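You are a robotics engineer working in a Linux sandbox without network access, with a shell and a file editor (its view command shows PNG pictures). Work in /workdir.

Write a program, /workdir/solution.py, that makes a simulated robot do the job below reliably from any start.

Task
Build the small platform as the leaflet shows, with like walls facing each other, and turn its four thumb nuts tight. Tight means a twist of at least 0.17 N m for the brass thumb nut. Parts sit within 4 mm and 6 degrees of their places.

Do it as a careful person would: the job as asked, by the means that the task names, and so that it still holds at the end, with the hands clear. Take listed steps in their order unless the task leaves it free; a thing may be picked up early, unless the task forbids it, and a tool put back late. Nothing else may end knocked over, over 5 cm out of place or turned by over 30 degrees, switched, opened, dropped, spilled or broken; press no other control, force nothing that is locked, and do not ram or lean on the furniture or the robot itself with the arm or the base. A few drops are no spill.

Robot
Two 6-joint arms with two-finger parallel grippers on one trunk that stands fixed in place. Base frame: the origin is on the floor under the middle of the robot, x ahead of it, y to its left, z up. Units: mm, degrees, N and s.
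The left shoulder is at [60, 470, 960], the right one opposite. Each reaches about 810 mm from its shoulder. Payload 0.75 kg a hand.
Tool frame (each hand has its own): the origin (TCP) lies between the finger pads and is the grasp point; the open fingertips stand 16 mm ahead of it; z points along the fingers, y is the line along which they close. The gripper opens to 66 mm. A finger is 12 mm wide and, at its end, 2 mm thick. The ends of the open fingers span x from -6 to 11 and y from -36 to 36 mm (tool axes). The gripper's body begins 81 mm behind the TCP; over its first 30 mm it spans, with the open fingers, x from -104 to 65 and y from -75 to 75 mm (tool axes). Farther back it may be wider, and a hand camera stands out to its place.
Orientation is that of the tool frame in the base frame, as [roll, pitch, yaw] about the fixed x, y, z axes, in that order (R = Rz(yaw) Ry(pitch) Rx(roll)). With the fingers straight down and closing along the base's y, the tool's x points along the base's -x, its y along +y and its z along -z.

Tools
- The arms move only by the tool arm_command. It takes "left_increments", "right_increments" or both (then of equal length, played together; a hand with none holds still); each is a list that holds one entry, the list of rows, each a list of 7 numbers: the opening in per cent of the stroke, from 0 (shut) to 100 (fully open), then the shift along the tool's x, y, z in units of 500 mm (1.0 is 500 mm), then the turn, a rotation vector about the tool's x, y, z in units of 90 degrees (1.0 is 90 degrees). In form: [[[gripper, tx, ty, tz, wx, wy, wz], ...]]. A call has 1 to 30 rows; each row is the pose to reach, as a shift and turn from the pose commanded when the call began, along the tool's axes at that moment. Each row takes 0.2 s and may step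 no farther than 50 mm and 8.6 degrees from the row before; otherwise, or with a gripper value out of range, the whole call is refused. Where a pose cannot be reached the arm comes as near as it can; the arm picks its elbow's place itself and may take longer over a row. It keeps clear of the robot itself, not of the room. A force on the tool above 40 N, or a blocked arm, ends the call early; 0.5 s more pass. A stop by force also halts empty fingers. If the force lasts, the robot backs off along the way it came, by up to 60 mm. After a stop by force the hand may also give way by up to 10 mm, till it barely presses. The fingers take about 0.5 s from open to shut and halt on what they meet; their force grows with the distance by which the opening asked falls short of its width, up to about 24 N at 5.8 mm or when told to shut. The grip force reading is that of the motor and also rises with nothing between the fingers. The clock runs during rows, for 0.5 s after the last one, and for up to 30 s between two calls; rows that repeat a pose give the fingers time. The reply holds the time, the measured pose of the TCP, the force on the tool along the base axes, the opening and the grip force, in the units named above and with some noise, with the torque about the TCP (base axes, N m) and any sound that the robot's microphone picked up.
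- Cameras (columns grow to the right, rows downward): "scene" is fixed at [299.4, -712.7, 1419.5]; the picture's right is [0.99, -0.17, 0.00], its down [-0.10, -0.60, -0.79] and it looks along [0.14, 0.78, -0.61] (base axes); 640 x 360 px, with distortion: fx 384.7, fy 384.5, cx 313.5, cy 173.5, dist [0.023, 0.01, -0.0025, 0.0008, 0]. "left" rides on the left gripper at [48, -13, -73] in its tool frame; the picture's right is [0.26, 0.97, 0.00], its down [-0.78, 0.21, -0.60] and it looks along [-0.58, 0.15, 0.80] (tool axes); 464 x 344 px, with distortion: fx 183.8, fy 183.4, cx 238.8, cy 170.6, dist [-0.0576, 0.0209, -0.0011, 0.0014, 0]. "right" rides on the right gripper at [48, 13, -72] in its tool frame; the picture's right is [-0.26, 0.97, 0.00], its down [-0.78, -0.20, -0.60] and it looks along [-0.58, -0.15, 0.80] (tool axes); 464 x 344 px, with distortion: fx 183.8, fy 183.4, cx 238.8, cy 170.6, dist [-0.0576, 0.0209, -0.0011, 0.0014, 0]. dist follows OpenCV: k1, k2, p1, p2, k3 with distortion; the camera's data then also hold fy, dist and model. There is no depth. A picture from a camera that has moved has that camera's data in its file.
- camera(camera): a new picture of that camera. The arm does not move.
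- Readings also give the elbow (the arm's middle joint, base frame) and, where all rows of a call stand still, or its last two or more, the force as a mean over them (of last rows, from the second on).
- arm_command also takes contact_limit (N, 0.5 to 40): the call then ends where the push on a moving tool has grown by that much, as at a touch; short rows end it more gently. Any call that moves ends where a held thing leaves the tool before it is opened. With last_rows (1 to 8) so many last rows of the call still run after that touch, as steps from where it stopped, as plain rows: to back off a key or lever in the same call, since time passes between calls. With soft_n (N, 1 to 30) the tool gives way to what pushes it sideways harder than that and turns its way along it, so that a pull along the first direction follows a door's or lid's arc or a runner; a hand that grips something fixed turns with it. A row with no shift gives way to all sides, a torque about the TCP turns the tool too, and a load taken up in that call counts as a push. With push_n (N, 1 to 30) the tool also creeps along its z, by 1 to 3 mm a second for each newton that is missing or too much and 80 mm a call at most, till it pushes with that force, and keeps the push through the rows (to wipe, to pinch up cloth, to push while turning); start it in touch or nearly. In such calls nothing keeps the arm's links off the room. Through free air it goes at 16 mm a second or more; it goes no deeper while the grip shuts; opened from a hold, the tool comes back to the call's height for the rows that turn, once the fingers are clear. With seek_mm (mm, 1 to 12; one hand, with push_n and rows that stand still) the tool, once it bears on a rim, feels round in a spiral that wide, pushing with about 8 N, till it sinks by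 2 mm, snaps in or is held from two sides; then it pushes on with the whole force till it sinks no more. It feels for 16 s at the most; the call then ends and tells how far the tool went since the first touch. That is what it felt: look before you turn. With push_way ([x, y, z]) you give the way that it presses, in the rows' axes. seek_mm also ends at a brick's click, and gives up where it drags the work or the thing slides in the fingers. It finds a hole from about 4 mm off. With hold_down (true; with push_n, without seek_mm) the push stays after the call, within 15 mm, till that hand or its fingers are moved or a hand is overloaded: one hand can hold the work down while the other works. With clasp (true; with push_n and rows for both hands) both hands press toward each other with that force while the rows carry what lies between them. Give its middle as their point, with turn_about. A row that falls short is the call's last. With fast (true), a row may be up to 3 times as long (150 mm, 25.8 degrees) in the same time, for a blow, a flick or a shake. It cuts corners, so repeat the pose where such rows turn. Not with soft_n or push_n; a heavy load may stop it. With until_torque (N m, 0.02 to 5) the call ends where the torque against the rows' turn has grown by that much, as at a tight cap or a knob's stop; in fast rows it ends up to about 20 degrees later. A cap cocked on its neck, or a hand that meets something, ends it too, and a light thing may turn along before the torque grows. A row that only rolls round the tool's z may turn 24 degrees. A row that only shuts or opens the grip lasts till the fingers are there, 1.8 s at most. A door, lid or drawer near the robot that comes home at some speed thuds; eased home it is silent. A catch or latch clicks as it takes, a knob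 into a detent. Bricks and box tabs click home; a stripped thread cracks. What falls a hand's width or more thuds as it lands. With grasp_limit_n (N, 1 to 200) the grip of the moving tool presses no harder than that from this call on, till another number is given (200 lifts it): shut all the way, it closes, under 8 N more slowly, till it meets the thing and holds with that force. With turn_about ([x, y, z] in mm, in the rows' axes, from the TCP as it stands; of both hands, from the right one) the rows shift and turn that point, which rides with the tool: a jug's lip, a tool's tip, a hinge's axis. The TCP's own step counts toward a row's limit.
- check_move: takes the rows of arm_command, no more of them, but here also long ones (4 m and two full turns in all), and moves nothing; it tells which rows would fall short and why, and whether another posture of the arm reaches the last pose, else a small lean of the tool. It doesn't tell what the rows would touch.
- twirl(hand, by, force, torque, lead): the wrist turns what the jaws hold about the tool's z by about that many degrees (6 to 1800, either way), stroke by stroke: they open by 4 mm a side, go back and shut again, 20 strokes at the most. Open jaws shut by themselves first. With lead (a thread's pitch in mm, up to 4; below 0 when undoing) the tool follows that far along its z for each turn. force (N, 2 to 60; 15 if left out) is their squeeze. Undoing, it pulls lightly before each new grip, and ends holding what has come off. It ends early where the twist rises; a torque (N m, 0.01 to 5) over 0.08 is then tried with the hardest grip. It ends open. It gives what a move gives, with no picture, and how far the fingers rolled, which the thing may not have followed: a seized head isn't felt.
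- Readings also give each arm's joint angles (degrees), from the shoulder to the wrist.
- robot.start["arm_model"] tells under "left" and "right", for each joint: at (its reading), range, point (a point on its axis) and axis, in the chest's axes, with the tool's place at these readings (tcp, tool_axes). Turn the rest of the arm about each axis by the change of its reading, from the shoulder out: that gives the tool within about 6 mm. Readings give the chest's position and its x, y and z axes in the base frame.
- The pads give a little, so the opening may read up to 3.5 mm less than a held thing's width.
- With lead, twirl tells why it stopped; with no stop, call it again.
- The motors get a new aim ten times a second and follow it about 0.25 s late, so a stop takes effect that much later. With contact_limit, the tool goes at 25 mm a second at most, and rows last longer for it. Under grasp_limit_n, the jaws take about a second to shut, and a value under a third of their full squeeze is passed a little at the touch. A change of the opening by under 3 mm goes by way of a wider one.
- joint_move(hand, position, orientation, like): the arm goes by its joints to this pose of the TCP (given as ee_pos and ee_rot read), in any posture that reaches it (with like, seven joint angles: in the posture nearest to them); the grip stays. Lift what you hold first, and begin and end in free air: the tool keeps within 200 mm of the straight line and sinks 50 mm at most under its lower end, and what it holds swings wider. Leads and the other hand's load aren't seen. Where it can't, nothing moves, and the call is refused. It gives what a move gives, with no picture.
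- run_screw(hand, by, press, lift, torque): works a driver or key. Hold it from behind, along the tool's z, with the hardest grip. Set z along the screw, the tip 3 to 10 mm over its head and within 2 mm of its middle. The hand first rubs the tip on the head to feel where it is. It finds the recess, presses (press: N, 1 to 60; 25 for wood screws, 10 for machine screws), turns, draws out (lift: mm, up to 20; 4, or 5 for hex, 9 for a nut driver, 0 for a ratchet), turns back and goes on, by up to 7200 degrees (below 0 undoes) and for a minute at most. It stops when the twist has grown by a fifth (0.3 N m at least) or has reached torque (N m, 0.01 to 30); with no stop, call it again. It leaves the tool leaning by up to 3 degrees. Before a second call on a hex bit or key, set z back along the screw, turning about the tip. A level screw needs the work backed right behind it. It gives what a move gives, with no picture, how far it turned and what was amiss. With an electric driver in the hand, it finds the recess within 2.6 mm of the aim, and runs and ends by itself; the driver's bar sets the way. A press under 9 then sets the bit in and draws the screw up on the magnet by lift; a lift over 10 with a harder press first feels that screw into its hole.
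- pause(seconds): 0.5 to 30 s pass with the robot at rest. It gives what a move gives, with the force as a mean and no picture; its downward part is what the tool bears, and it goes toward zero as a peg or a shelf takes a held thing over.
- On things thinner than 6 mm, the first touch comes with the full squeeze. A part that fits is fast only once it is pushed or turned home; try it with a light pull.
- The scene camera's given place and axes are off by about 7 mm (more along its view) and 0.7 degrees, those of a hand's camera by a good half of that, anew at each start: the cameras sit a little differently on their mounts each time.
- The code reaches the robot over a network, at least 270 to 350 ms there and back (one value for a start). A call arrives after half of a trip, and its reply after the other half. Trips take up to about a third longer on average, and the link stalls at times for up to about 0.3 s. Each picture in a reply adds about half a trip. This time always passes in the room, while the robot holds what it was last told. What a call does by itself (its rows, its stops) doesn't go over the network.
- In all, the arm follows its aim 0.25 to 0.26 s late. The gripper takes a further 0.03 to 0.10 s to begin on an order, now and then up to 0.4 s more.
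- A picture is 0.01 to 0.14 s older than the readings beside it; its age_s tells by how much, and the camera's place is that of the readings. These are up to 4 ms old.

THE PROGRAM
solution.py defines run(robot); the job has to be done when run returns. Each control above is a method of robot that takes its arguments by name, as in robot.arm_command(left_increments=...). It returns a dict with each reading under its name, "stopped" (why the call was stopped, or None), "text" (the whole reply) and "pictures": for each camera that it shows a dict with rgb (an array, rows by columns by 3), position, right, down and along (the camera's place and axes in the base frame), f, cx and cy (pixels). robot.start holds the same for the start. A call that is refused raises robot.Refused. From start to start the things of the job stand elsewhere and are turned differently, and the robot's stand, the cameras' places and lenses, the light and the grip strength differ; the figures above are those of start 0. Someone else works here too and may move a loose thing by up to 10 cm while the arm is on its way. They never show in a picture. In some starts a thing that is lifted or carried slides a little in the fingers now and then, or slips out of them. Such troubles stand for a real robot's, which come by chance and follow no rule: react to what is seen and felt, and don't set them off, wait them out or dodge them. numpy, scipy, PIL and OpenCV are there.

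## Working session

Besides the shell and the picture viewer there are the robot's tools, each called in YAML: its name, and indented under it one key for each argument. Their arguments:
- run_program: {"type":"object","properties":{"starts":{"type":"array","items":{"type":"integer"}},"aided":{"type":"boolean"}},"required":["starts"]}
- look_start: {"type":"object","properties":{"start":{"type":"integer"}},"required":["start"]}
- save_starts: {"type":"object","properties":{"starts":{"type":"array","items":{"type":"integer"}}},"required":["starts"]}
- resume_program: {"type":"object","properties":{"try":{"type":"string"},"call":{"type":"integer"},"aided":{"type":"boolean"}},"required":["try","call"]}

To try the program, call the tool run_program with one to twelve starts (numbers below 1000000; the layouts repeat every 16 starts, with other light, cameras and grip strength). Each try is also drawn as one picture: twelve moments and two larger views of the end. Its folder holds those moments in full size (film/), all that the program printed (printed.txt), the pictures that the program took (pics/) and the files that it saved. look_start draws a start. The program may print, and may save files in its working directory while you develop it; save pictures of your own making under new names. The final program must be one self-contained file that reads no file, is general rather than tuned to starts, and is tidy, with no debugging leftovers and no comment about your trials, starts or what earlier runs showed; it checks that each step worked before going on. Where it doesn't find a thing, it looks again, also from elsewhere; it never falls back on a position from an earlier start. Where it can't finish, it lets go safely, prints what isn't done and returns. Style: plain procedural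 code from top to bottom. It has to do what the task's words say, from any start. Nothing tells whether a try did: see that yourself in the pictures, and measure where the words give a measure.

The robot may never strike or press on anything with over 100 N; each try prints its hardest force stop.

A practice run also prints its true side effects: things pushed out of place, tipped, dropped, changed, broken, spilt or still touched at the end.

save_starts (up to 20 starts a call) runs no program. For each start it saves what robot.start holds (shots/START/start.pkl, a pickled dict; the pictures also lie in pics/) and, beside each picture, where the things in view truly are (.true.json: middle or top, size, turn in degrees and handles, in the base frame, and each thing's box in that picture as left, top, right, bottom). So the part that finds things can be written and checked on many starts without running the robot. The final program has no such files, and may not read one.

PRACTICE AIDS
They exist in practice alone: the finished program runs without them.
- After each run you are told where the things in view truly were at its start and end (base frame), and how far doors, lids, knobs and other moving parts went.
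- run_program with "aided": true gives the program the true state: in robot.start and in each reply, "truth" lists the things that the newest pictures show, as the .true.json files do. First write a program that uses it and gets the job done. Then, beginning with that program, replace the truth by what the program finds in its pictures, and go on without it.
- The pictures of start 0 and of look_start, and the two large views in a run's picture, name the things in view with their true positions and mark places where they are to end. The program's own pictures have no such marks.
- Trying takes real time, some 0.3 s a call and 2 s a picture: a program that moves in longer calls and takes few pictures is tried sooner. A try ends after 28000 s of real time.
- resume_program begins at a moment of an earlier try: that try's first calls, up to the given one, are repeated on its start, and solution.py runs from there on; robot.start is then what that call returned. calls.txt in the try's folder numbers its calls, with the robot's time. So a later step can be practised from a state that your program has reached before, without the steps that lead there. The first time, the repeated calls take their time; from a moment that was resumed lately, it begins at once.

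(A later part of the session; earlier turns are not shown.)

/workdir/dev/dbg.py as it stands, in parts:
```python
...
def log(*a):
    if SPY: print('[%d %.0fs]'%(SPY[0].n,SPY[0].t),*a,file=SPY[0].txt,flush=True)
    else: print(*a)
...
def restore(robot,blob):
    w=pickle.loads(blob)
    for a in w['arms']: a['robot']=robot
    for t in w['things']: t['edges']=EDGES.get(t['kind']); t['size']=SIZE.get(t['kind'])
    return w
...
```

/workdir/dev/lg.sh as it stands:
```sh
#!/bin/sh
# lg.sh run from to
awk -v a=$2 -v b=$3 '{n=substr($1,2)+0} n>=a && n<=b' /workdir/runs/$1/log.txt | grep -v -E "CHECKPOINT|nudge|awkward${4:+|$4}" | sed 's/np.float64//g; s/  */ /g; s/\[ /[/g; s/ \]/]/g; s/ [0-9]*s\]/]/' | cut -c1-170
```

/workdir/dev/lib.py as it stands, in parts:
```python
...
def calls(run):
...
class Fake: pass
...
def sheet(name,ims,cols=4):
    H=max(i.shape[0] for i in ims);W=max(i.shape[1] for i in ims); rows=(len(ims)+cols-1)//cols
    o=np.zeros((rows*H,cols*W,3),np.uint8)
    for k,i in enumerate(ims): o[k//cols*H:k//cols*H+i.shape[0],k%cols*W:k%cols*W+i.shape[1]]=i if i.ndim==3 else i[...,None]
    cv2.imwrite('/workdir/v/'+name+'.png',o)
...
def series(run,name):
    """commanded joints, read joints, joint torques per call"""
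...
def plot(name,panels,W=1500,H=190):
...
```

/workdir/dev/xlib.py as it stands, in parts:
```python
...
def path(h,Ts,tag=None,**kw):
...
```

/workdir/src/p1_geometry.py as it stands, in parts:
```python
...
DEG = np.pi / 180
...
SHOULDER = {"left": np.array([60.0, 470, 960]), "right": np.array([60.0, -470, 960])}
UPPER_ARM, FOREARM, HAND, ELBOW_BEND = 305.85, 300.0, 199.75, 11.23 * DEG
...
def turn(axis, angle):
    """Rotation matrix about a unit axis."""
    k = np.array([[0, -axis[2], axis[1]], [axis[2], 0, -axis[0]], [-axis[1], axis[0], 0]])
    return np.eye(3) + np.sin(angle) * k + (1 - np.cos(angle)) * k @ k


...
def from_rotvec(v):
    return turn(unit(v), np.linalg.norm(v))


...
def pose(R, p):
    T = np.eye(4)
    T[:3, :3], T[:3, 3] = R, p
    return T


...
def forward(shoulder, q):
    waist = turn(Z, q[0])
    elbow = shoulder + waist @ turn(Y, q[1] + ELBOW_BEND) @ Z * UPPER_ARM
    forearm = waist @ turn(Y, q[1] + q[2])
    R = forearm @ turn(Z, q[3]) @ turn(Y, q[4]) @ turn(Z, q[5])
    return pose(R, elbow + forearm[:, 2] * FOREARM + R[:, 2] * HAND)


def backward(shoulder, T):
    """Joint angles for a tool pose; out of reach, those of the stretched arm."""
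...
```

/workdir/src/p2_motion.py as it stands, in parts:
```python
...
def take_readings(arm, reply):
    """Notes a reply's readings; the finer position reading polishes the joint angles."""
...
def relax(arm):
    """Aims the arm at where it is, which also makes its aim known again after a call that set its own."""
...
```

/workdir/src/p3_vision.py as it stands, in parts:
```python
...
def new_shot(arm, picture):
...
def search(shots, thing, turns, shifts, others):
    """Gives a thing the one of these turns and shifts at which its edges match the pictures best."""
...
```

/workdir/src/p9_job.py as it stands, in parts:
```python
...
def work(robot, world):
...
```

View /workdir/v/a.png

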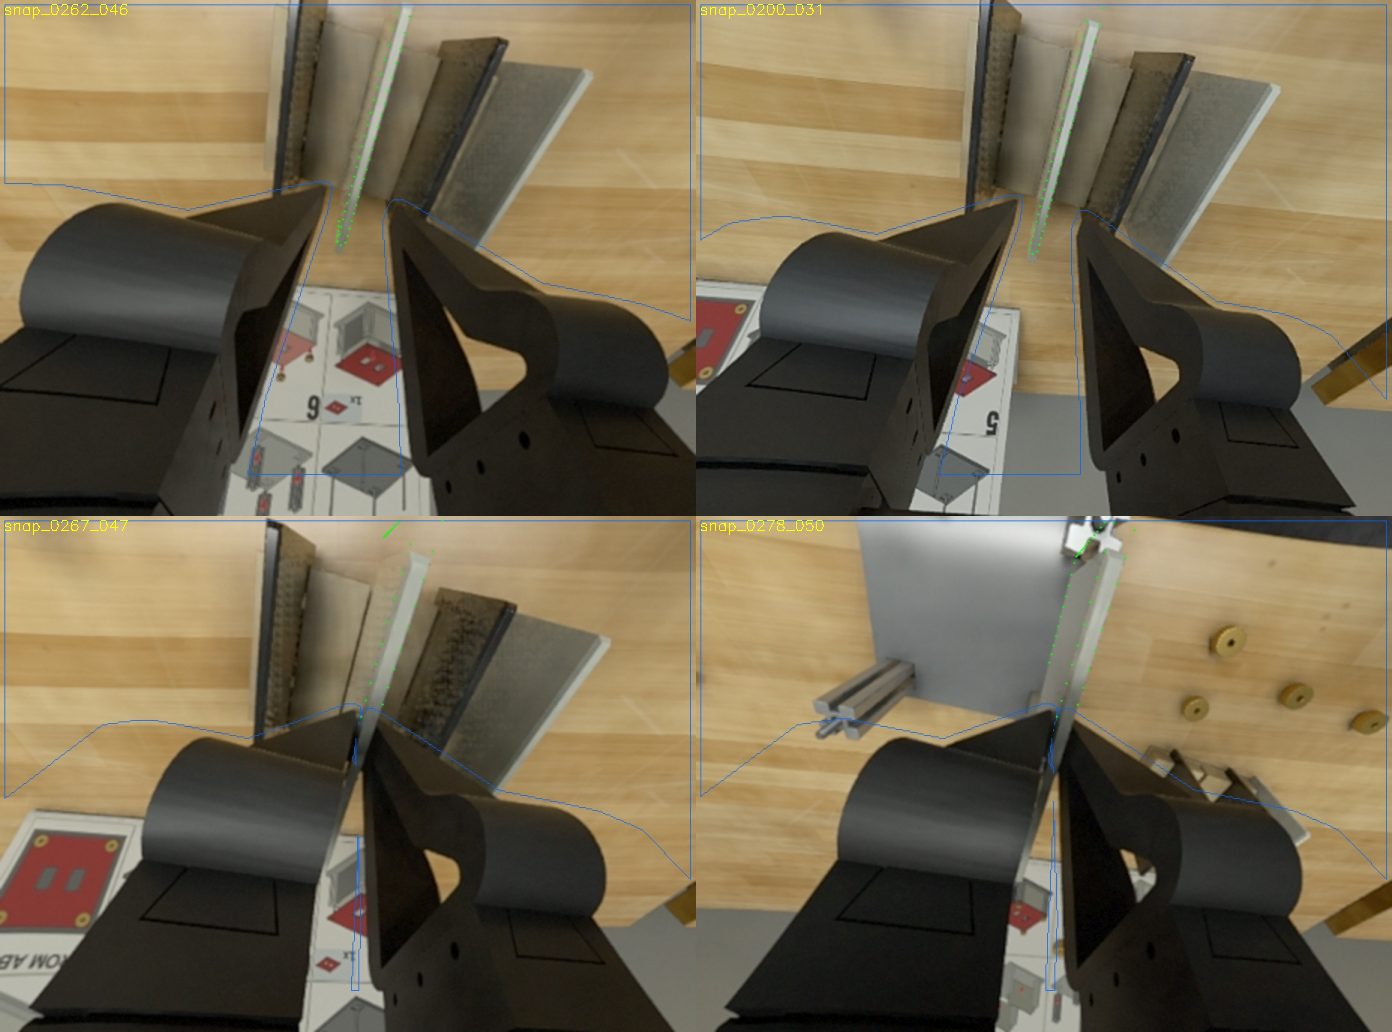

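```bash
cd /workdir
cat > dev/d1.py <<'E'
exec(open('/workdir/dev/lib.py').read())
for run,name in (('022_start1','left'),('022_start0','right'),('022_start4','left')):
    C,Q,Tq=series(run,name)
    E=C-Q; ok=np.all(abs(E)<6,1)
    print(run,name,len(C))
    for j in range(6):
        k=np.polyfit(E[ok,j]*DEG,Tq[ok,j],1); r=Tq[ok,j]-np.polyval(k,E[ok,j]*DEG)
        print('  j',j,'kp %.1f off %.2f res %.3f'%(-k[0],k[1],r.std()),'E pct',np.percentile(E[ok,j],[5,25,50,75,95]),'corr %.2f'%np.corrcoef(E[ok,j],Tq[ok,j])[0,1])
E
python3 dev/d1.py; dev/lg.sh 022_start0 830 882
```

```text
022_start1 left 378
  j 0 kp 42.7 off -0.08 res 0.316 E pct [-0.46 -0.16  0.01  0.23  0.68] corr -0.71
  j 1 kp 81.4 off -1.58 res 1.695 E pct [-1.75 -0.96 -0.45 -0.23  0.32] corr -0.49
  j 2 kp 107.4 off -1.11 res 0.703 E pct [-1.01 -0.59 -0.29  0.01  0.36] corr -0.74
  j 3 kp 24.4 off -0.03 res 0.209 E pct [-0.32 -0.12 -0.02  0.08  0.49] corr -0.48
  j 4 kp 38.7 off -0.19 res 0.544 E pct [-0.81 -0.25 -0.17  0.01  0.21] corr -0.46
  j 5 kp 5.0 off -0.00 res 0.041 E pct [-0.62 -0.3  -0.1   0.14  0.45] corr -0.57
022_start0 right 684
  j 0 kp 14.1 off 0.02 res 0.276 E pct [-0.44 -0.17  0.02  0.16  0.4 ] corr -0.22
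  j 1 kp 39.1 off -0.58 res 0.922 E pct [-1.59 -0.71 -0.43 -0.21 -0.01] corr -0.34
  j 2 kp 43.9 off -0.64 res 0.684 E pct [-1.59 -1.   -0.73 -0.43 -0.04] corr -0.50
  j 3 kp -0.8 off 0.02 res 0.118 E pct [-0.46 -0.12  0.    0.11  0.24] corr 0.02
  j 4 kp 8.2 off 0.01 res 0.527 E pct [-0.53 -0.18  0.02  0.25  0.44] corr -0.08
  j 5 kp 3.4 off 0.02 res 0.033 E pct [-0.49 -0.16  0.07  0.24  0.53] corr -0.49
022_start4 left 249
  j 0 kp 58.8 off 0.07 res 0.317 E pct [-0.25  0.03  0.09  0.33  0.67] corr -0.76
  j 1 kp 125.3 off -1.82 res 1.834 E pct [-1.74 -0.75 -0.39 -0.29 -0.09] corr -0.65
  j 2 kp 119.3 off -1.20 res 0.670 E pct [-0.94 -0.58 -0.51 -0.19  0.46] corr -0.78
  j 3 kp 39.1 off -0.01 res 0.171 E pct [-0.22 -0.05  0.12  0.12  0.44] corr -0.66
  j 4 kp 70.8 off -0.24 res 0.542 E pct [-0.7  -0.15 -0.05 -0.02  0.18] corr -0.67
  j 5 kp 4.6 off 0.01 res 0.038 E pct [-0.5  -0.09  0.04  0.19  0.38] corr -0.49
[831] pick panel left 0 [530.6 361.8 748.] rv[0. 0. 1.2] 0.93 [-1.2 -0.5 0.] rv[0. 0. -0.] T(-5.6 0.3 0.5 y1 t0)
[834] shut 4.3 [-1.1 0.5 0.58]
[836] grip 0.93 [-0.5 -0.2 0.6] rv[-0. -0.4 -0.1] gap 4.3 T(-3.9 0.9 -0.8 y1 t0)
[838] grip 0.77 [0.2 0.1 0.2] rv[0.1 -0.4 -0.1] gap 4.3 T(-3.9 0.4 -0.9 y-40 t1)
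[838] base 213 0.86 [-0.9 -0.8 0.] rv[0. 0. 0.2]
[841] touch [1.2 0.12 -3.65] [1.2 0.1 1.]
[843] grip 0.82 [-0.6 0.1 0.5] rv[0. -0.3 0.1] gap 4.3 T(-2.8 -0.7 -0.7 y-40 t1)
[843] in -8.235349108615196 [0.1 -0.1 0.9]
[844] down 53 [0.23 -0.97 52.57] [0.1 0.3 0.6]
[845] down 18 [-0.3 -0.83 18.45] [0.7 0.1 0.7]
[846] down 6 [-0.21 0.78 5.77] [-0.9 0.2 0.9]
[847] down -3 [0.67 -0.47 -0.3] [0. 1.4 5.1]
[848] grip 0.75 [0. -0.2 -0.2] rv[-0.1 0.1 0.3] gap 4.3 T(-3.5 -0.4 -1.6 y-40 t2)
[856] locate left 3 0.8 [411.3 130.9 740.] rv[0. 0. 50.1] moved [0.9 1.3 0.] rv[0. 0. -0.] T(-3.7 0.9 0.0 y140 t0)
[856] inspect panel 0.85 [0.17 0.32 0.53] T(-4.3 2.0 1.0 y-40 t0)
[856] plan panel [(0.2)]
[858] pick panel left 0 [529.4 441.2 748.] rv[0. 0. 0.9] 0.91 [-1.2 0.3 0.] rv[0. 0. 0.3] T(-5.9 0.5 0.5 y1 t0)
[861] shut 4.1 [-2.41 -0.53 -0.14]
[863] grip 0.94 [-0.5 -0.6 0.7] rv[-0.2 -0.6 -0.] gap 4.1 T(-3.0 0.9 -1.2 y1 t1)
[865] grip 0.86 [0.4 -0. -0.3] rv[0.1 0. 0.1] gap 4.1 T(-2.6 -0.0 -0.3 y-40 t1)
[865] base 371 0.84 [0.4 0.5 0.] rv[0. 0. -0.1]
[869] touch [-0.81 0.82 -2.44] [-0.1 -0.8 3.2]
[871] grip 0.87 [0.3 0.1 0.1] rv[0. 1.8 0.1] gap 4.1 T(-3.4 0.9 -0.3 y-40 t3)
[871] in -5.807871907938988 [0.9 -2.3 4.1]
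[872] down 55 [2.81 -8.14 72.81] [-0.4 -0.2 17.6]
[873] wiggle [-2.04 -6. 73.13] [1.9 -4.9 0.5]
[874] down 38 [5.64 -10.36 65.92] [-4.2 3.4 23.4]
[875] wiggle [-3.4 -6.34 66.1] [2.6 -5.9 2.5]
[876] down 31 [4.93 -11.04 60.71] [-4.7 2.6 25.2]
[877] wiggle [-3.79 -7.36 60.08] [2.3 -5.8 1.7]
[878] down 25 [5.81 -12.16 54.11] [-4.9 2.9 24.3]
[879] wiggle [-5.58 -8.27 54.] [1.9 -5.1 0.1]
[880] down 19 [4.86 -12.72 48.84] [-4.6 3.5 23.8]
[881] wiggle [-3.83 -8.34 48.98] [2.5 -6.5 2.]
[881] TROUBLE in seat the panel does not go all the way down
```

```bash
cd /workdir; cat > dev/d2.py <<'E'
exec(open('/workdir/dev/lib.py').read())
def scatter(x,y,label,W=370,H=300,xr=None,yr=None):
    im=np.full((H,W,3),255,np.uint8); xr=xr or np.percentile(x,[1,99]); yr=yr or np.percentile(y,[1,99])
    for a,b in zip(x,y):
        cv2.circle(im,(int(20+(a-xr[0])/(xr[1]-xr[0])*(W-30)),int(H-20-(b-yr[0])/(yr[1]-yr[0])*(H-40))),1,(200,0,0),-1)
    cv2.putText(im,'%s x%.2f..%.2f y%.2f..%.2f'%(label,*xr,*yr),(2,12),0,.42,(0,0,0)); im[-1]=0; im[:,-1]=0; return im
ims=[]
C,Q,Tq=[np.vstack(v) for v in zip(series('022_start13','left'),series('022_start13','right'))]
E=C-Q
for j in range(6): ims.append(scatter(E[:,j],Tq[:,j],'j%d'%j))
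C,Q,Tq=series('014_start9','right'); 
if len(C)<20: C,Q,Tq=series('014_start9','left')
E=C-Q
for j in range(6): ims.append(scatter(E[:,j],Tq[:,j],'j%d'%j))
sheet('a',ims,4)
print(len(C))
plot('b',[[C[:,j],Q[:,j]] for j in (0,1,2,3,4)]+[[Tq[:,4]]],1400,150)
E
python3 dev/d2.py; sed -n '/^def main/,$p' runs/014_start9/solution.py | tail -30
```

```text
91
def main(robot):
    world=resumed(robot); robot.n=68
    a=world['arms'][1]; take_readings(a,robot.start); a['opening']=0; relax(a)
    q0=a['q'].copy()
    def series(name,f,n=14):
        Q=[]
        for k in range(n): f(k); Q.append((a['q']-q0)/DEG)
        log(name); 
        for j in range(6): log('   ',j,' '.join('%3d'%round(100*v[j]) for v in Q))
    c=a['aim'].copy(); E=np.eye(6)*DEG
    series('pause',lambda k:take_readings(a,robot.pause(seconds=.5)))
    series('still',lambda k:send(a,[c]))
    series('roll',lambda k:send(a,[c+E[5]*.3*(k%2)]))
    series('pause',lambda k:take_readings(a,robot.pause(seconds=.5)),6)
    series('roll+3 still',lambda k:send(a,[c+E[5]*.3*(k%2)]*4))
    def jm(k):
        keep=a['q']; a['q']=q0+E[5]*.3*(k%2); relax(a)
    series('joint_move',jm)
    series('contact',lambda k:send(a,[c+E[5]*.3*(k%2)],contact_limit=30))
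```

View /workdir/v/a.png

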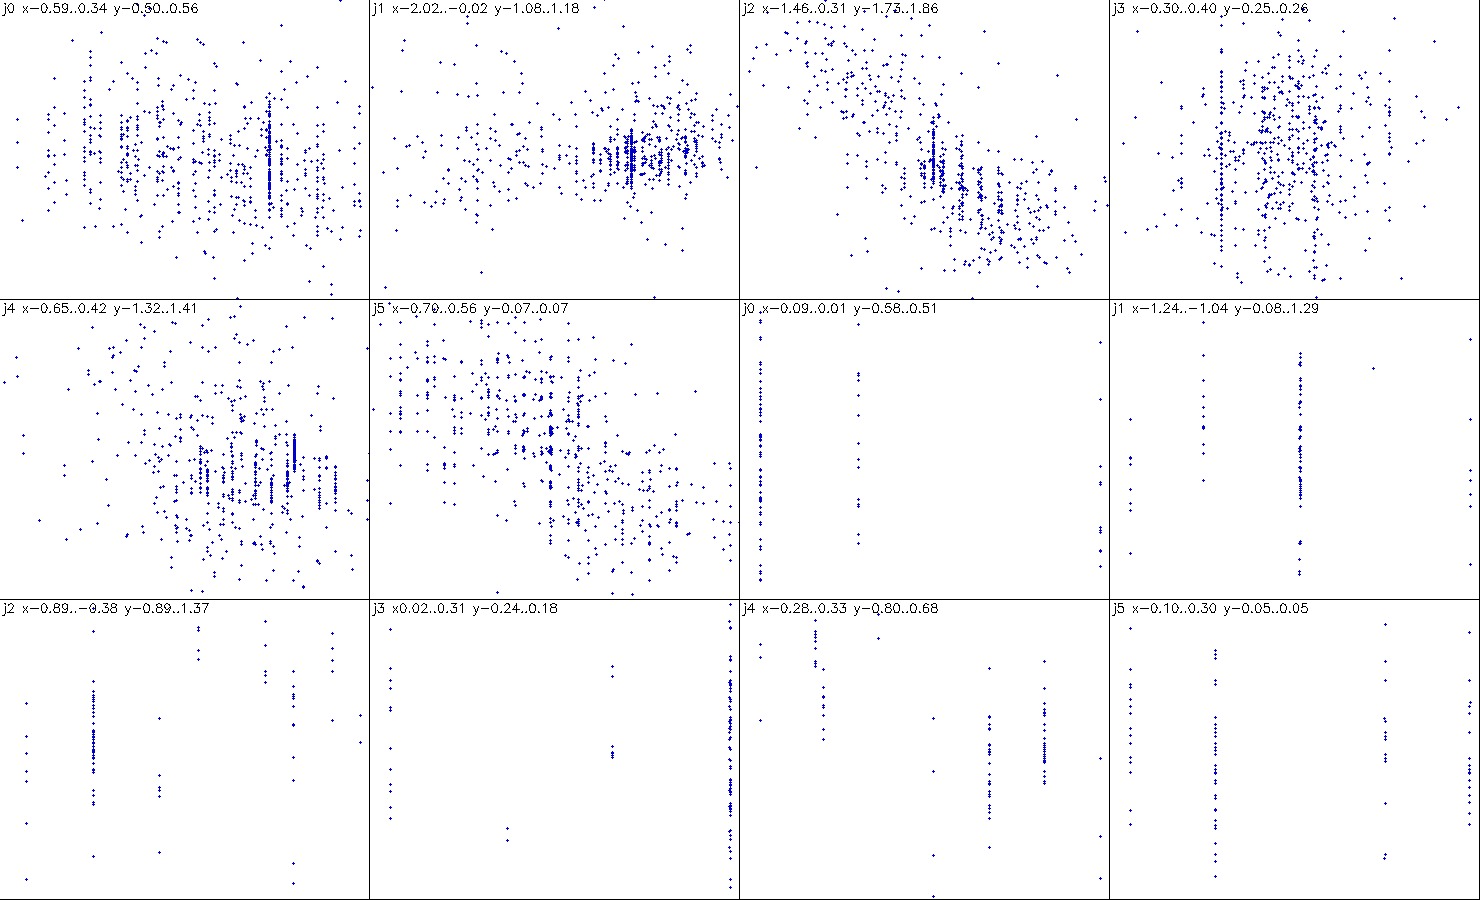

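```bash
cd /workdir; cut -d']' -f2- runs/014_start9/log.txt | grep -v -E "^ +(0|3|5) " | head -40; python3 - <<'E'
exec(open('/workdir/dev/lib.py').read())
cs=calls('022_start0')
for c in cs[870:874]:
    if c['name']!='camera': print(c['n'],c['r']['text'][:900]); break
C,Q,Tq=series('022_start0','left')
ns=[c['n'] for c in cs if 't' in c['r']]; ns=ns[-len(C):]
for n,c,q,t in zip(ns,C,Q,Tq):
    if 866<=n<=882: print(n,c-q,t)
E
```

```text
 pause
     1  -1   0   0  -1  -3  -3  -2  -4  -4  -4  -4  -6  -8  -8
     2   1   2   2   2   6   7   7  10  10  10  10  10  15  15
     4   2   2   2   2  -2  -1  -1  -4  -3  -3  -3  -2  -7  -7
 still
     1  -8  -8  -8  -8  -8  -8  -9  -9  -9  -9  -9  -9  -9  -9
     2  15  15  15  15  14  14  14  14  14  14  15  15  15  15
     4  -7  -7  -6  -6  -7  -7  -7  -7  -7  -7  -6  -6  -6  -6
 roll
     1  -9 -12 -12 -12 -12 -12 -10  -9  -9  -9  -9 -10 -10  -8
     2  15  18  18  18  18  18  14  13  12  12  12  12  12   8
     4  -6 -10 -10 -10 -10 -10  -6  -8  -8  -8  -8  -8  -8  -3
 pause
     1  -9  -8  -8  -9  -9  -9
     2   7   6   6   6   6   6
     4  -3  -4  -4  -4  -4  -4
 roll+3 still
     1  -9  -8 -10 -10 -10 -11 -12 -12 -15 -14 -16 -13 -13 -13
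     2   6   1   7   7   7   8  12  12  21  21  28  21  11  10
     4  -4   0  -3  -3  -2  -2  -3  -2 -22 -22 -24  -3  17  16
 joint_move
     1 -11 -11 -11 -11  -9  -9  -9  -9  -9  -7  -5  -4  -4  -5
     2   4   1  -1  -1  -7  -8 -10 -10 -12 -16 -20 -22 -22 -22
     4  19  21  19  19  23  21  20  19  18  22  27  25  25  25
 contact
     1  -5  -5  -5  -5  -5  -5  -5  -4  -2  -2  -6  -6  -5  -5
     2 -22 -22 -23 -23 -23 -23 -23 -24 -28 -28 -21 -19 -19 -19
     4  25  25  24  24  24  24  24  23  27  27   7   9   9   9
 END cpu 0
872 t: 2050.1
left_ee_pos: [372.3, 67.5, 916.1]
left_ee_rot: [178.2, 4.4, 138.3]
left_wrist_force: [-0.4, -0.2, 17.6]
left_ft_torque: [0.1, 0.32, -0.11]
left_finger_gap: 4.2
left_grip_force: 24.2
left_joint angles: [53.2, 30.7, 0.0, 73.3, -2.8, 72.1, 12.3]
left_elbow: [183.3, 304.4, 1186.1]
right_ee_pos: [285.8, -474.0, 1049.8]
right_ee_rot: [-178.8, 0.1, -177.0]
right_wrist_force: [0.5, -0.7, -0.4]
right_ft_torque: [0.02, 0.02, 0.02]
right_finger_gap: 65.7
right_grip_force: 0.0
right_joint angles: [0.0, -25.4, 0.0, 116.7, -1.2, 88.5, -3.0]
right_elbow: [-16.2, -472.5, 1254.3]
left joints allow a turn about the tool's z of: [180.0, -160.0]
chest position: [-0.3, -0.2, 960.2]
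chest axes: [[1.0, 0.0, 0.0003], [0.0, 1.0, 0.0], [-0.0003, 0.0, 1.0]]
866 [ 0.44 -0.47 -0.05 -0.18 -0.59  0.32] [ 0.28  0.04 -0.09  0.09 -0.06 -0.06]
867 [ 0.34 -0.53 -0.07  0.02 -0.53 -0.31] [-0.59 -0.42 -0.11 -0.17  0.17  0.02]
868 [ 0.21 -1.04 -0.45  0.19 -0.53 -0.11] [-0.05  1.04  1.18 -0.06  0.45  0.04]
869 [ 0.1  -0.51  0.28 -0.16 -0.87  0.22] [-0.2  -1.46 -0.92 -0.12  0.06 -0.08]
870 [ 0.19 -0.58 -0.04 -0.1  -0.17 -0.24] [-0.36 -1.89 -1.57 -0.17 -0.24  0.01]
872 [ 0.2   0.91  0.95  0.2  -0.7  -0.46] [-0.33 -8.68 -5.07 -0.09  0.04  0.11]
873 [ 0.66 -1.71  0.48  0.25 -0.32 -0.04] [-0.87 -0.61 -1.66 -0.29 -1.16  0.11]
874 [ 0.38  2.1   0.87  0.34 -0.61 -0.59] [ -0.79 -11.5   -5.53  -0.18   0.8    0.16]
875 [ 0.69 -1.73  0.49  0.45 -0.5  -0.49] [-1.   -1.45 -2.34 -0.4  -1.15  0.23]
876 [ 0.58  2.3   0.93  0.3  -0.76 -0.55] [ -1.34 -12.4   -6.11  -0.43   0.71   0.24]
877 [ 0.82 -1.83  0.5   0.35 -0.32 -0.44] [-1.06 -1.17 -2.16 -0.41 -1.2   0.19]
878 [ 0.68  2.13  1.18  0.2  -0.85 -0.55] [ -1.29 -11.9   -5.67  -0.39   0.81   0.2 ]
879 [ 1.15 -1.52  0.11  0.45 -0.04 -0.19] [-0.99 -0.38 -1.53 -0.34 -1.06  0.19]
880 [ 0.78  2.29  1.11  0.3  -0.84 -0.75] [ -1.04 -11.59  -5.38  -0.26   0.88   0.25]
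881 [ 1.08 -1.68  0.48  0.25 -0.25 -0.25] [-1.22 -1.33 -2.4  -0.39 -1.24  0.23]
882 [ 0.28 -0.79  0.   -0.23 -0.33  0.22] [-0.05  0.14 -0.69 -0.04 -0.46 -0.04]
```

```bash
cd /workdir; python3 - <<'E'
exec(open('/workdir/dev/lib.py').read())
C,Q,Tq=series('022_start0','right')
k=np.r_[True,np.any(abs(np.diff(C,axis=0))>1e-6,1)]; C,Q,Tq=C[k],Q[k],Tq[k]
E=np.clip(C-Q,-2.5,2.5)
plot('b',[[E[:,1]],[E[:,2],-Tq[:,2].clip(-3,3)/3.96],[E[:,4],-Tq[:,4].clip(-3,3)/3.96],[E[:,0]],[Q[:,2],Q[:,4]]],1500,190)
print(np.corrcoef(np.c_[E[:,[1,2,4]],Tq[:,[1,2,4]]].T))
E
```

```text
[[ 1.   -0.25  0.33 -0.41  0.13  0.46]
 [-0.25  1.   -0.69 -0.35 -0.54 -0.43]
 [ 0.33 -0.69  1.    0.06  0.03 -0.02]
 [-0.41 -0.35  0.06  1.    0.66  0.18]
 [ 0.13 -0.54  0.03  0.66  1.    0.84]
 [ 0.46 -0.43 -0.02  0.18  0.84  1.  ]]
```

View /workdir/v/b.png

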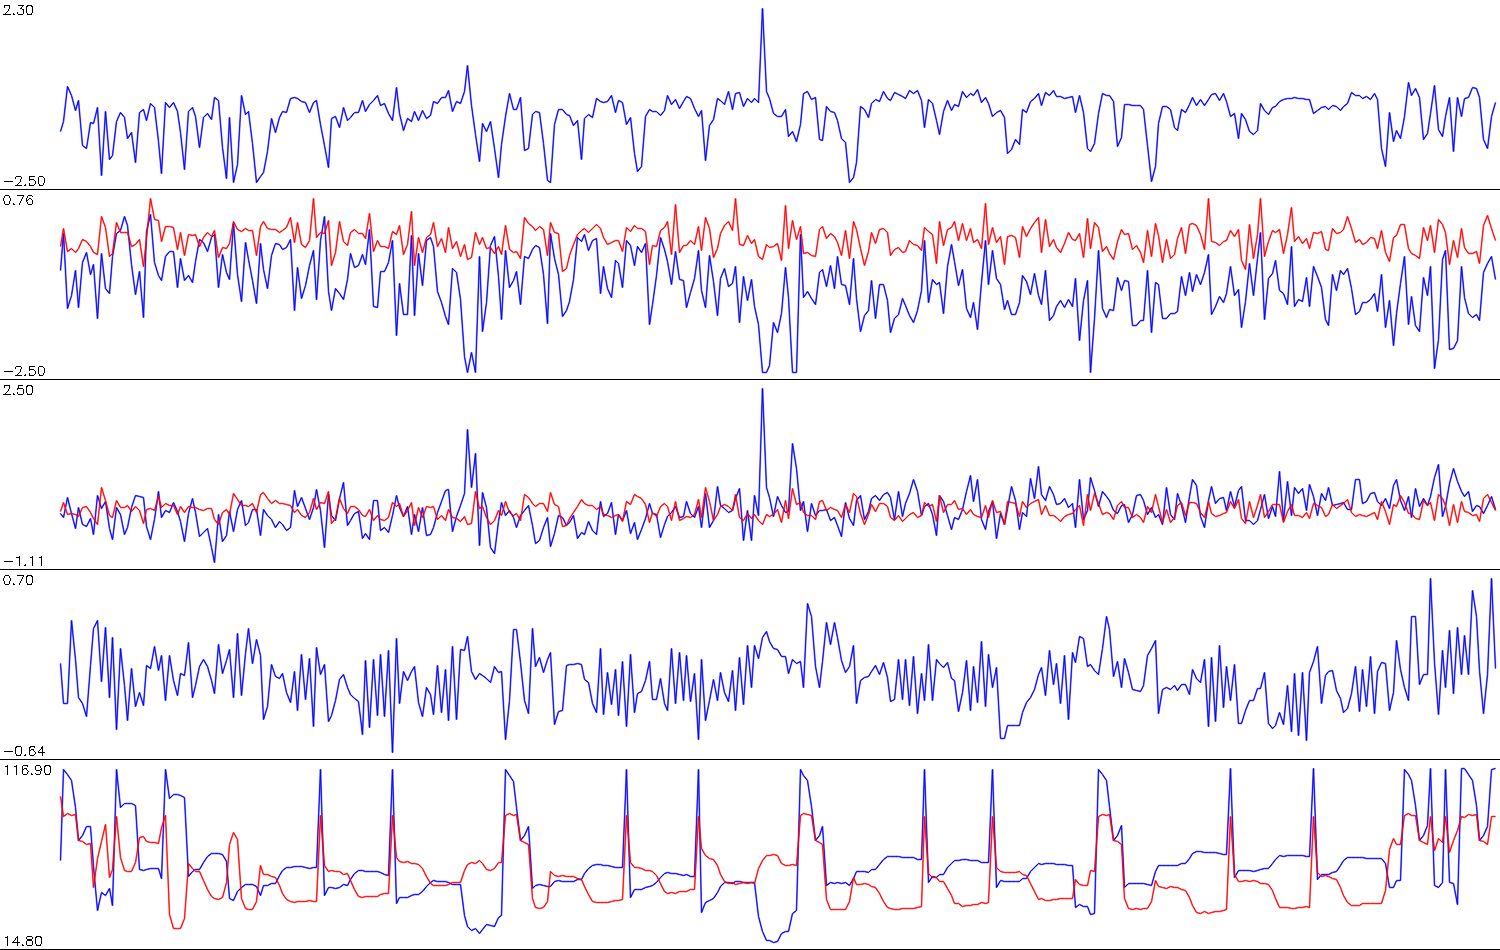

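```bash
cd /workdir; cat > dev/d3.py <<'E'
exec(open('/workdir/dev/lib.py').read())
def rows_of(run,name):
    side=1 if name=='right' else -1; sh=SHOULDER[name]; C=None; out=[]
    for c in calls(run):
        kw,r=c['kw'],c['r']; aims=None
        if c['name']=='joint_move' and kw['hand']==name:
            C=pose(Rotation.from_euler('xyz',kw['orientation'],degrees=True).as_matrix(),kw['position']); aims=[backward(sh,C)]
        elif name+'_increments' in kw and C is not None:
            Ts=[C@pose(from_rotvec(np.array(row[4:])*90*DEG),np.array(row[1:4])*500) for row in kw[name+'_increments'][0]]
            C=Ts[-1]; aims=[backward(sh,T) for T in Ts]
        if aims is None: continue
        q=np.delete(r[name+'_joint angles'],2)*[side,1,1,side,1,side]
        out.append(dict(n=c['n'],aims=np.array(aims)/DEG,q=q,pos=np.array(r[name+'_ee_pos']),F=np.array(r[name+'_wrist_force']),gap=r[name+'_finger_gap'],name=name))
    return out
def sag(q):
    q=q*DEG; fore=np.sin(q[1]+q[2]); out=forward(Z*0,q)[:3,2]@turn(Z,q[0])[:,0]
    return np.array([0,.9*np.sin(q[1]+ELBOW_BEND)+.65*fore,.58*fore+.35*out,0,0,0])
def resid(D,f):
    R=[]
    for a,b in zip(D,D[1:]):
        q=a['q'].copy()
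        for aim in b['sagged']: q=np.clip(q,aim-f,aim+f)
        R.append(b['q']-q)
    return np.array(R)
if __name__=='__main__':
  pan=[]
  for run,name in (('022_start13','right'),('022_start13','left'),('022_start0','right')):
    D=rows_of(run,name)
    for d in D: d['sagged']=[a+sag(a) for a in d['aims']]
    ok=np.array([abs(d['F']).max()<5 and d['q'][2]>40 for d in D[1:]])
    print(run,name,ok.sum())
    for f in (0,.1,.2,.3,.4,.5,.6,.7,.8): print('  f',f,resid(D,f)[ok].std(0))
    R=resid(D,np.array([.27,.7,.4,.15,.15,.4]))[ok]; print(R.mean(0)); print(np.corrcoef(R[:,[1,2,4]].T)); print('auto',[round(np.corrcoef(R[1:,j],R[:-1,j])[0,1],2) for j in range(6)])
    pan+=[[R[:,1],R[:,2],R[:,4]]]
  plot('b',pan,1500,250)
E
python3 dev/d3.py
```

```text
022_start13 right 192
  f 0 [0.23 0.54 0.4  0.17 0.22 0.27]
  f 0.1 [0.17 0.46 0.33 0.14 0.2  0.21]
  f 0.2 [0.13 0.38 0.27 0.15 0.22 0.18]
  f 0.3 [0.13 0.31 0.23 0.17 0.28 0.19]
  f 0.4 [0.18 0.26 0.23 0.21 0.35 0.23]
  f 0.5 [0.24 0.23 0.27 0.24 0.43 0.28]
  f 0.6 [0.31 0.24 0.32 0.27 0.51 0.34]
  f 0.7 [0.39 0.29 0.39 0.31 0.59 0.4 ]
  f 0.8 [0.46 0.35 0.47 0.34 0.67 0.45]
[ 0.05 -0.02 -0.03 -0.03  0.03 -0.02]
[[ 1.   -0.51  0.32]
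 [-0.51  1.   -0.65]
 [ 0.32 -0.65  1.  ]]
auto [np.float64(0.04), np.float64(0.09), np.float64(0.08), np.float64(-0.05), np.float64(0.04), np.float64(-0.26)]
022_start13 left 84
  f 0 [0.32 0.56 0.5  0.11 0.2  0.33]
  f 0.1 [0.24 0.47 0.41 0.11 0.19 0.28]
  f 0.2 [0.18 0.39 0.34 0.13 0.22 0.24]
  f 0.3 [0.16 0.31 0.28 0.15 0.27 0.23]
  f 0.4 [0.18 0.24 0.24 0.17 0.35 0.24]
  f 0.5 [0.24 0.2  0.24 0.19 0.43 0.27]
  f 0.6 [0.32 0.2  0.27 0.2  0.51 0.32]
  f 0.7 [0.4  0.24 0.32 0.21 0.59 0.38]
  f 0.8 [0.49 0.3  0.4  0.22 0.68 0.43]
[ 0.07 -0.01 -0.02  0.    0.    0.07]
[[ 1.   -0.31  0.25]
 [-0.31  1.   -0.54]
 [ 0.25 -0.54  1.  ]]
auto [np.float64(0.05), np.float64(0.18), np.float64(0.07), np.float64(-0.13), np.float64(0.14), np.float64(-0.25)]
022_start0 right 253
  f 0 [0.23 0.63 0.51 0.26 0.33 0.34]
  f 0.1 [0.18 0.57 0.45 0.22 0.31 0.31]
  f 0.2 [0.14 0.5  0.4  0.2  0.31 0.28]
  f 0.3 [0.14 0.44 0.36 0.22 0.34 0.27]
  f 0.4 [0.15 0.38 0.34 0.27 0.38 0.29]
  f 0.5 [0.19 0.34 0.34 0.31 0.43 0.33]
  f 0.6 [0.23 0.3  0.37 0.36 0.48 0.38]
  f 0.7 [0.28 0.29 0.41 0.4  0.54 0.43]
  f 0.8 [0.33 0.29 0.46 0.45 0.6  0.49]
[ 0.03 -0.18  0.15  0.07 -0.01  0.03]
[[ 1.   -0.45  0.45]
 [-0.45  1.   -0.79]
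 [ 0.45 -0.79  1.  ]]
auto [np.float64(0.33), np.float64(0.52), np.float64(0.36), np.float64(0.3), np.float64(0.36), np.float64(0.29)]
```

View /workdir/v/b.png

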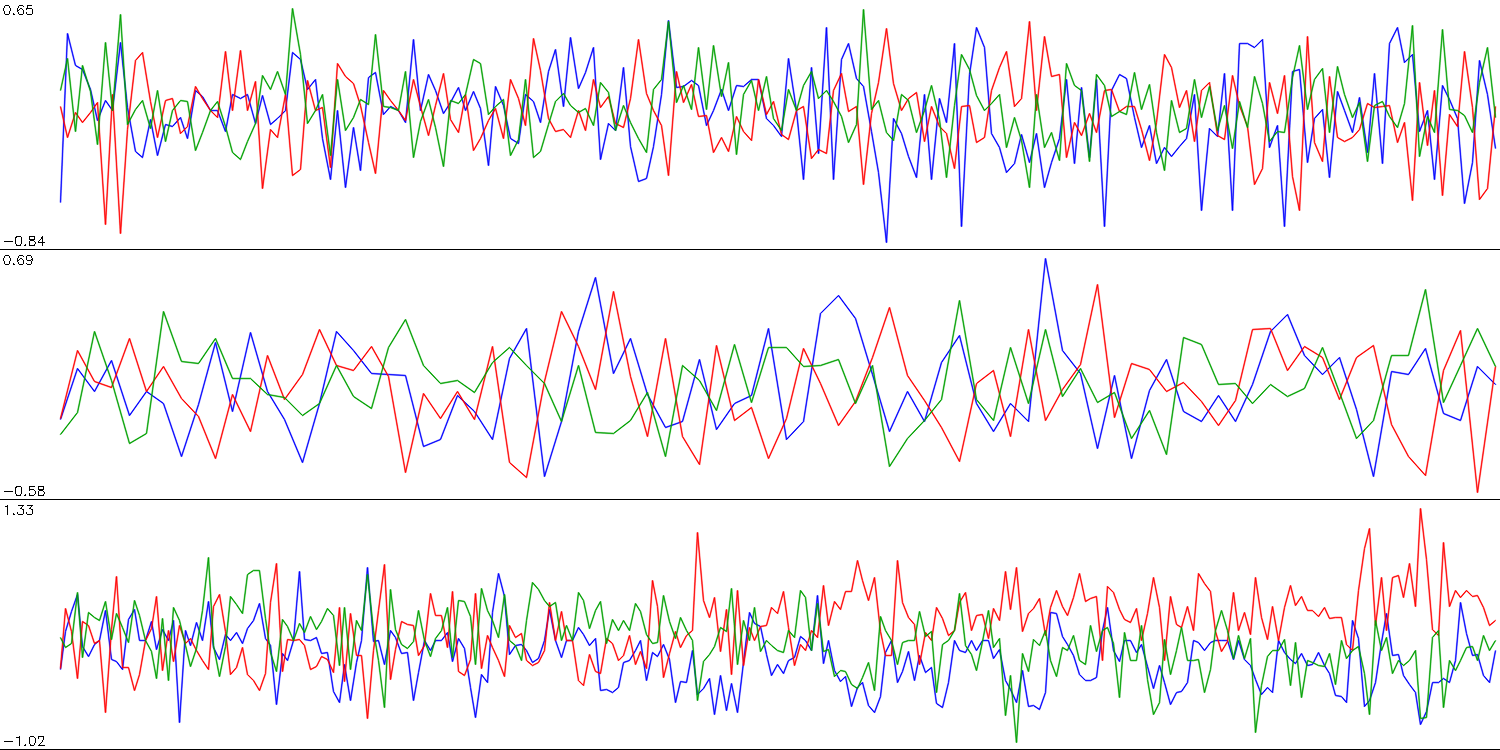

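```bash
cd /workdir
cat >> dev/lib.py <<'E'
_cache={}
def world_at(run,n):
    cks=sorted(glob.glob(f'/workdir/runs/{run}/ck_*.pkl')); ck=[c for c in cks if int(os.path.basename(c)[3:7])<=n][-1]
    return restore(Fake(),open(ck,'rb').read())
def shot_at(run,n,world):
    if run not in _cache: _cache[run]=calls(run)
    cs=_cache[run]; c=[c for c in cs if c['n']==n][0]; before=[b for b in cs if b['n']<n and 't' in b['r']][-1]
    cam=c['kw']['camera']; arm=[a for a in world['arms'] if a['name']==cam][0]; take_readings(arm,before['r'])
    s=new_shot(arm,dict(c['r']['pictures'][cam],rgb=cv2.imread(c['file'])[...,::-1].copy())); s['truth']=c['r'].get('truth',[]); s['n']=n
    return s
def lines(run,pat):
    import re
    return [(int(l[1:].split()[0]),l.strip()) for l in open(f'/workdir/runs/{run}/log.txt') if l[0]=='[' and re.search(pat,l)]
E
python3 - <<'E'
exec(open('/workdir/dev/lib.py').read())
ims=[]
for run,ns in (('022_start4',(267,269,278,298)),('022_start1',(205,207,218,249)),('022_start0',(836,838,865,871))):
    w=world_at(run,ns[0])
    for n in ns:
        s=shot_at(run,n,w); ims.append(cv2.resize(s['rgb'][:150,200:330,::-1],None,fx=2.2,fy=2.2,interpolation=cv2.INTER_CUBIC))
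print([t for t in s['truth'] if 'wall' in t['name']][0])
sheet('a',ims,6)
E
grep -E "pick panel|grip|touch" runs/015_start9/log.txt | cut -c1-120 | head -30
```

```text
{'name': 'white wall panel', 'centre': [370.0, 79.0, 892.0], 'size': [120.0, 5.0, 95.0], 'yaw': -40.0, 'tilt': 3, 'foot_top_z': [841.0, 943.0]}
[155 306s]   grip 0.84 [-0.3  1.1 -0.6] rv[0.3 0.5 0.1] gap 24.6
[157 313s]   grip 0.81 [ 0.1  0.2 -0.2] rv[-0.  -0.  -0.4] gap 24.6
[170 340s]   grip 0.82 [-0.   0.4  0.5] rv[ 0.2 -0.4  0.5] gap 24.5
[172 345s]   grip 0.81 [-0.1 -0.1  0.1] rv[-0.   0.1  0.2] gap 24.5
[179 356s]   touch -5.988850996526594 [-0.59  0.02] [ 0.2 -1.7 -0.2]
[180 356s]   grip 0.85 [-0.2  0.1  0.2] rv[-0.1 -0.   0.5] gap 24.5
[186 366s]   grip 0.74 [ 0.2 -0.1 -0.5] rv[-0.   0.1 -0.4] gap 24.5
[192 375s] pick panel left 0 [414.2 398.2 748. ] rv[  0.    0.  -18.2] 0.66 [-6.3 -0.6  0. ] rv[0.  0.  0.2]
[197 383s]   grip 0.78 [-4.9  0.1  0.5] rv[-0.4 -0.4 -0. ] gap 4.3
[199 388s]   grip 0.81 [-0.5 -0.1 -0.6] rv[ 0.   0.6 -0.1] gap 4.3
[201 393s]   touch -3.768143931171039 [-0.53 -1.09] [-1.4  0.   3.1]
[202 393s]   grip 0.81 [ 0.7 -0.1 -0.1] rv[-0.1  0.9 -0.2] gap 4.3
[208 403s]   grip 0.53 [-0.  -0.1  0.1] rv[-0.1  0.3 -0.1] gap 4.4
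[214 412s] pick panel left 20 [389.3 322.2 748. ] rv[  0.    0.  -18.2] 0.77 [-1.2 -0.6  0. ] rv[0.  0.  0.6]
[220 421s]   grip 0.85 [-0.7 -0.  -1.4] rv[-0.7  0.1  0. ] gap 3.8
[222 426s]   grip 0.87 [-0.2 -0.1 -0.5] rv[-0.1 -0.3  0. ] gap 3.8
[229 437s]   touch -4.737130231619631 [-0.59 -0.41] [-0.4 -2.2  0.9]
[230 437s]   grip 0.89 [-0.1 -0.1 -0.2] rv[-0.2  0.3 -0.2] gap 3.8
[236 448s]   grip 0.82 [0. 0. 0.] rv[-1.3 -0.3  0.3] gap 3.9
[242 457s] pick panel left 0 [376.8 284.2 748. ] rv[  0.    0.  -18.2] 0.87 [0.6 0.  0. ] rv[0.  0.  0.3]
[247 465s]   grip 0.97 [ 0.1  0.3 -0.9] rv[-0.5  0.7  0.2] gap 3.9
[249 470s]   grip 0.85 [ 0.4 -0.  -0.2] rv[-0.2  0.6 -0.2] gap 3.9
[251 474s]   touch -5.157027766174679 [-0.41  0.08] [-0.3 -0.9  0.8]
[252 474s]   grip 0.8 [-0.  -0.  -0.1] rv[ 0.   0.1 -0.1] gap 3.9
[258 484s]   grip 0.65 [-0.   0.  -0.4] rv[0.2 0.2 0. ] gap 3.9
[264 494s] pick panel left 10 [401.7 360.2 748. ] rv[  0.    0.  -18.2] 0.9 [-1.6 -0.4  0. ] rv[0.  0.  0.3]
[268 500s]   grip 0.87 [-0.2 -0.2 -0.4] rv[-0.6  0.8 -0. ] gap 4.1
[270 505s]   grip 0.78 [-0.2 -0.2 -0.4] rv[ 0.1  0.5 -0.1] gap 4.1
[272 510s]   touch -3.611986602017737 [-0.14  1.24] [ 3.7 -3.   1.9]
[273 510s]   grip 0.77 [-0.1 -0.1 -0.4] rv[-0.   0.2 -0. ] gap 4.1
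```

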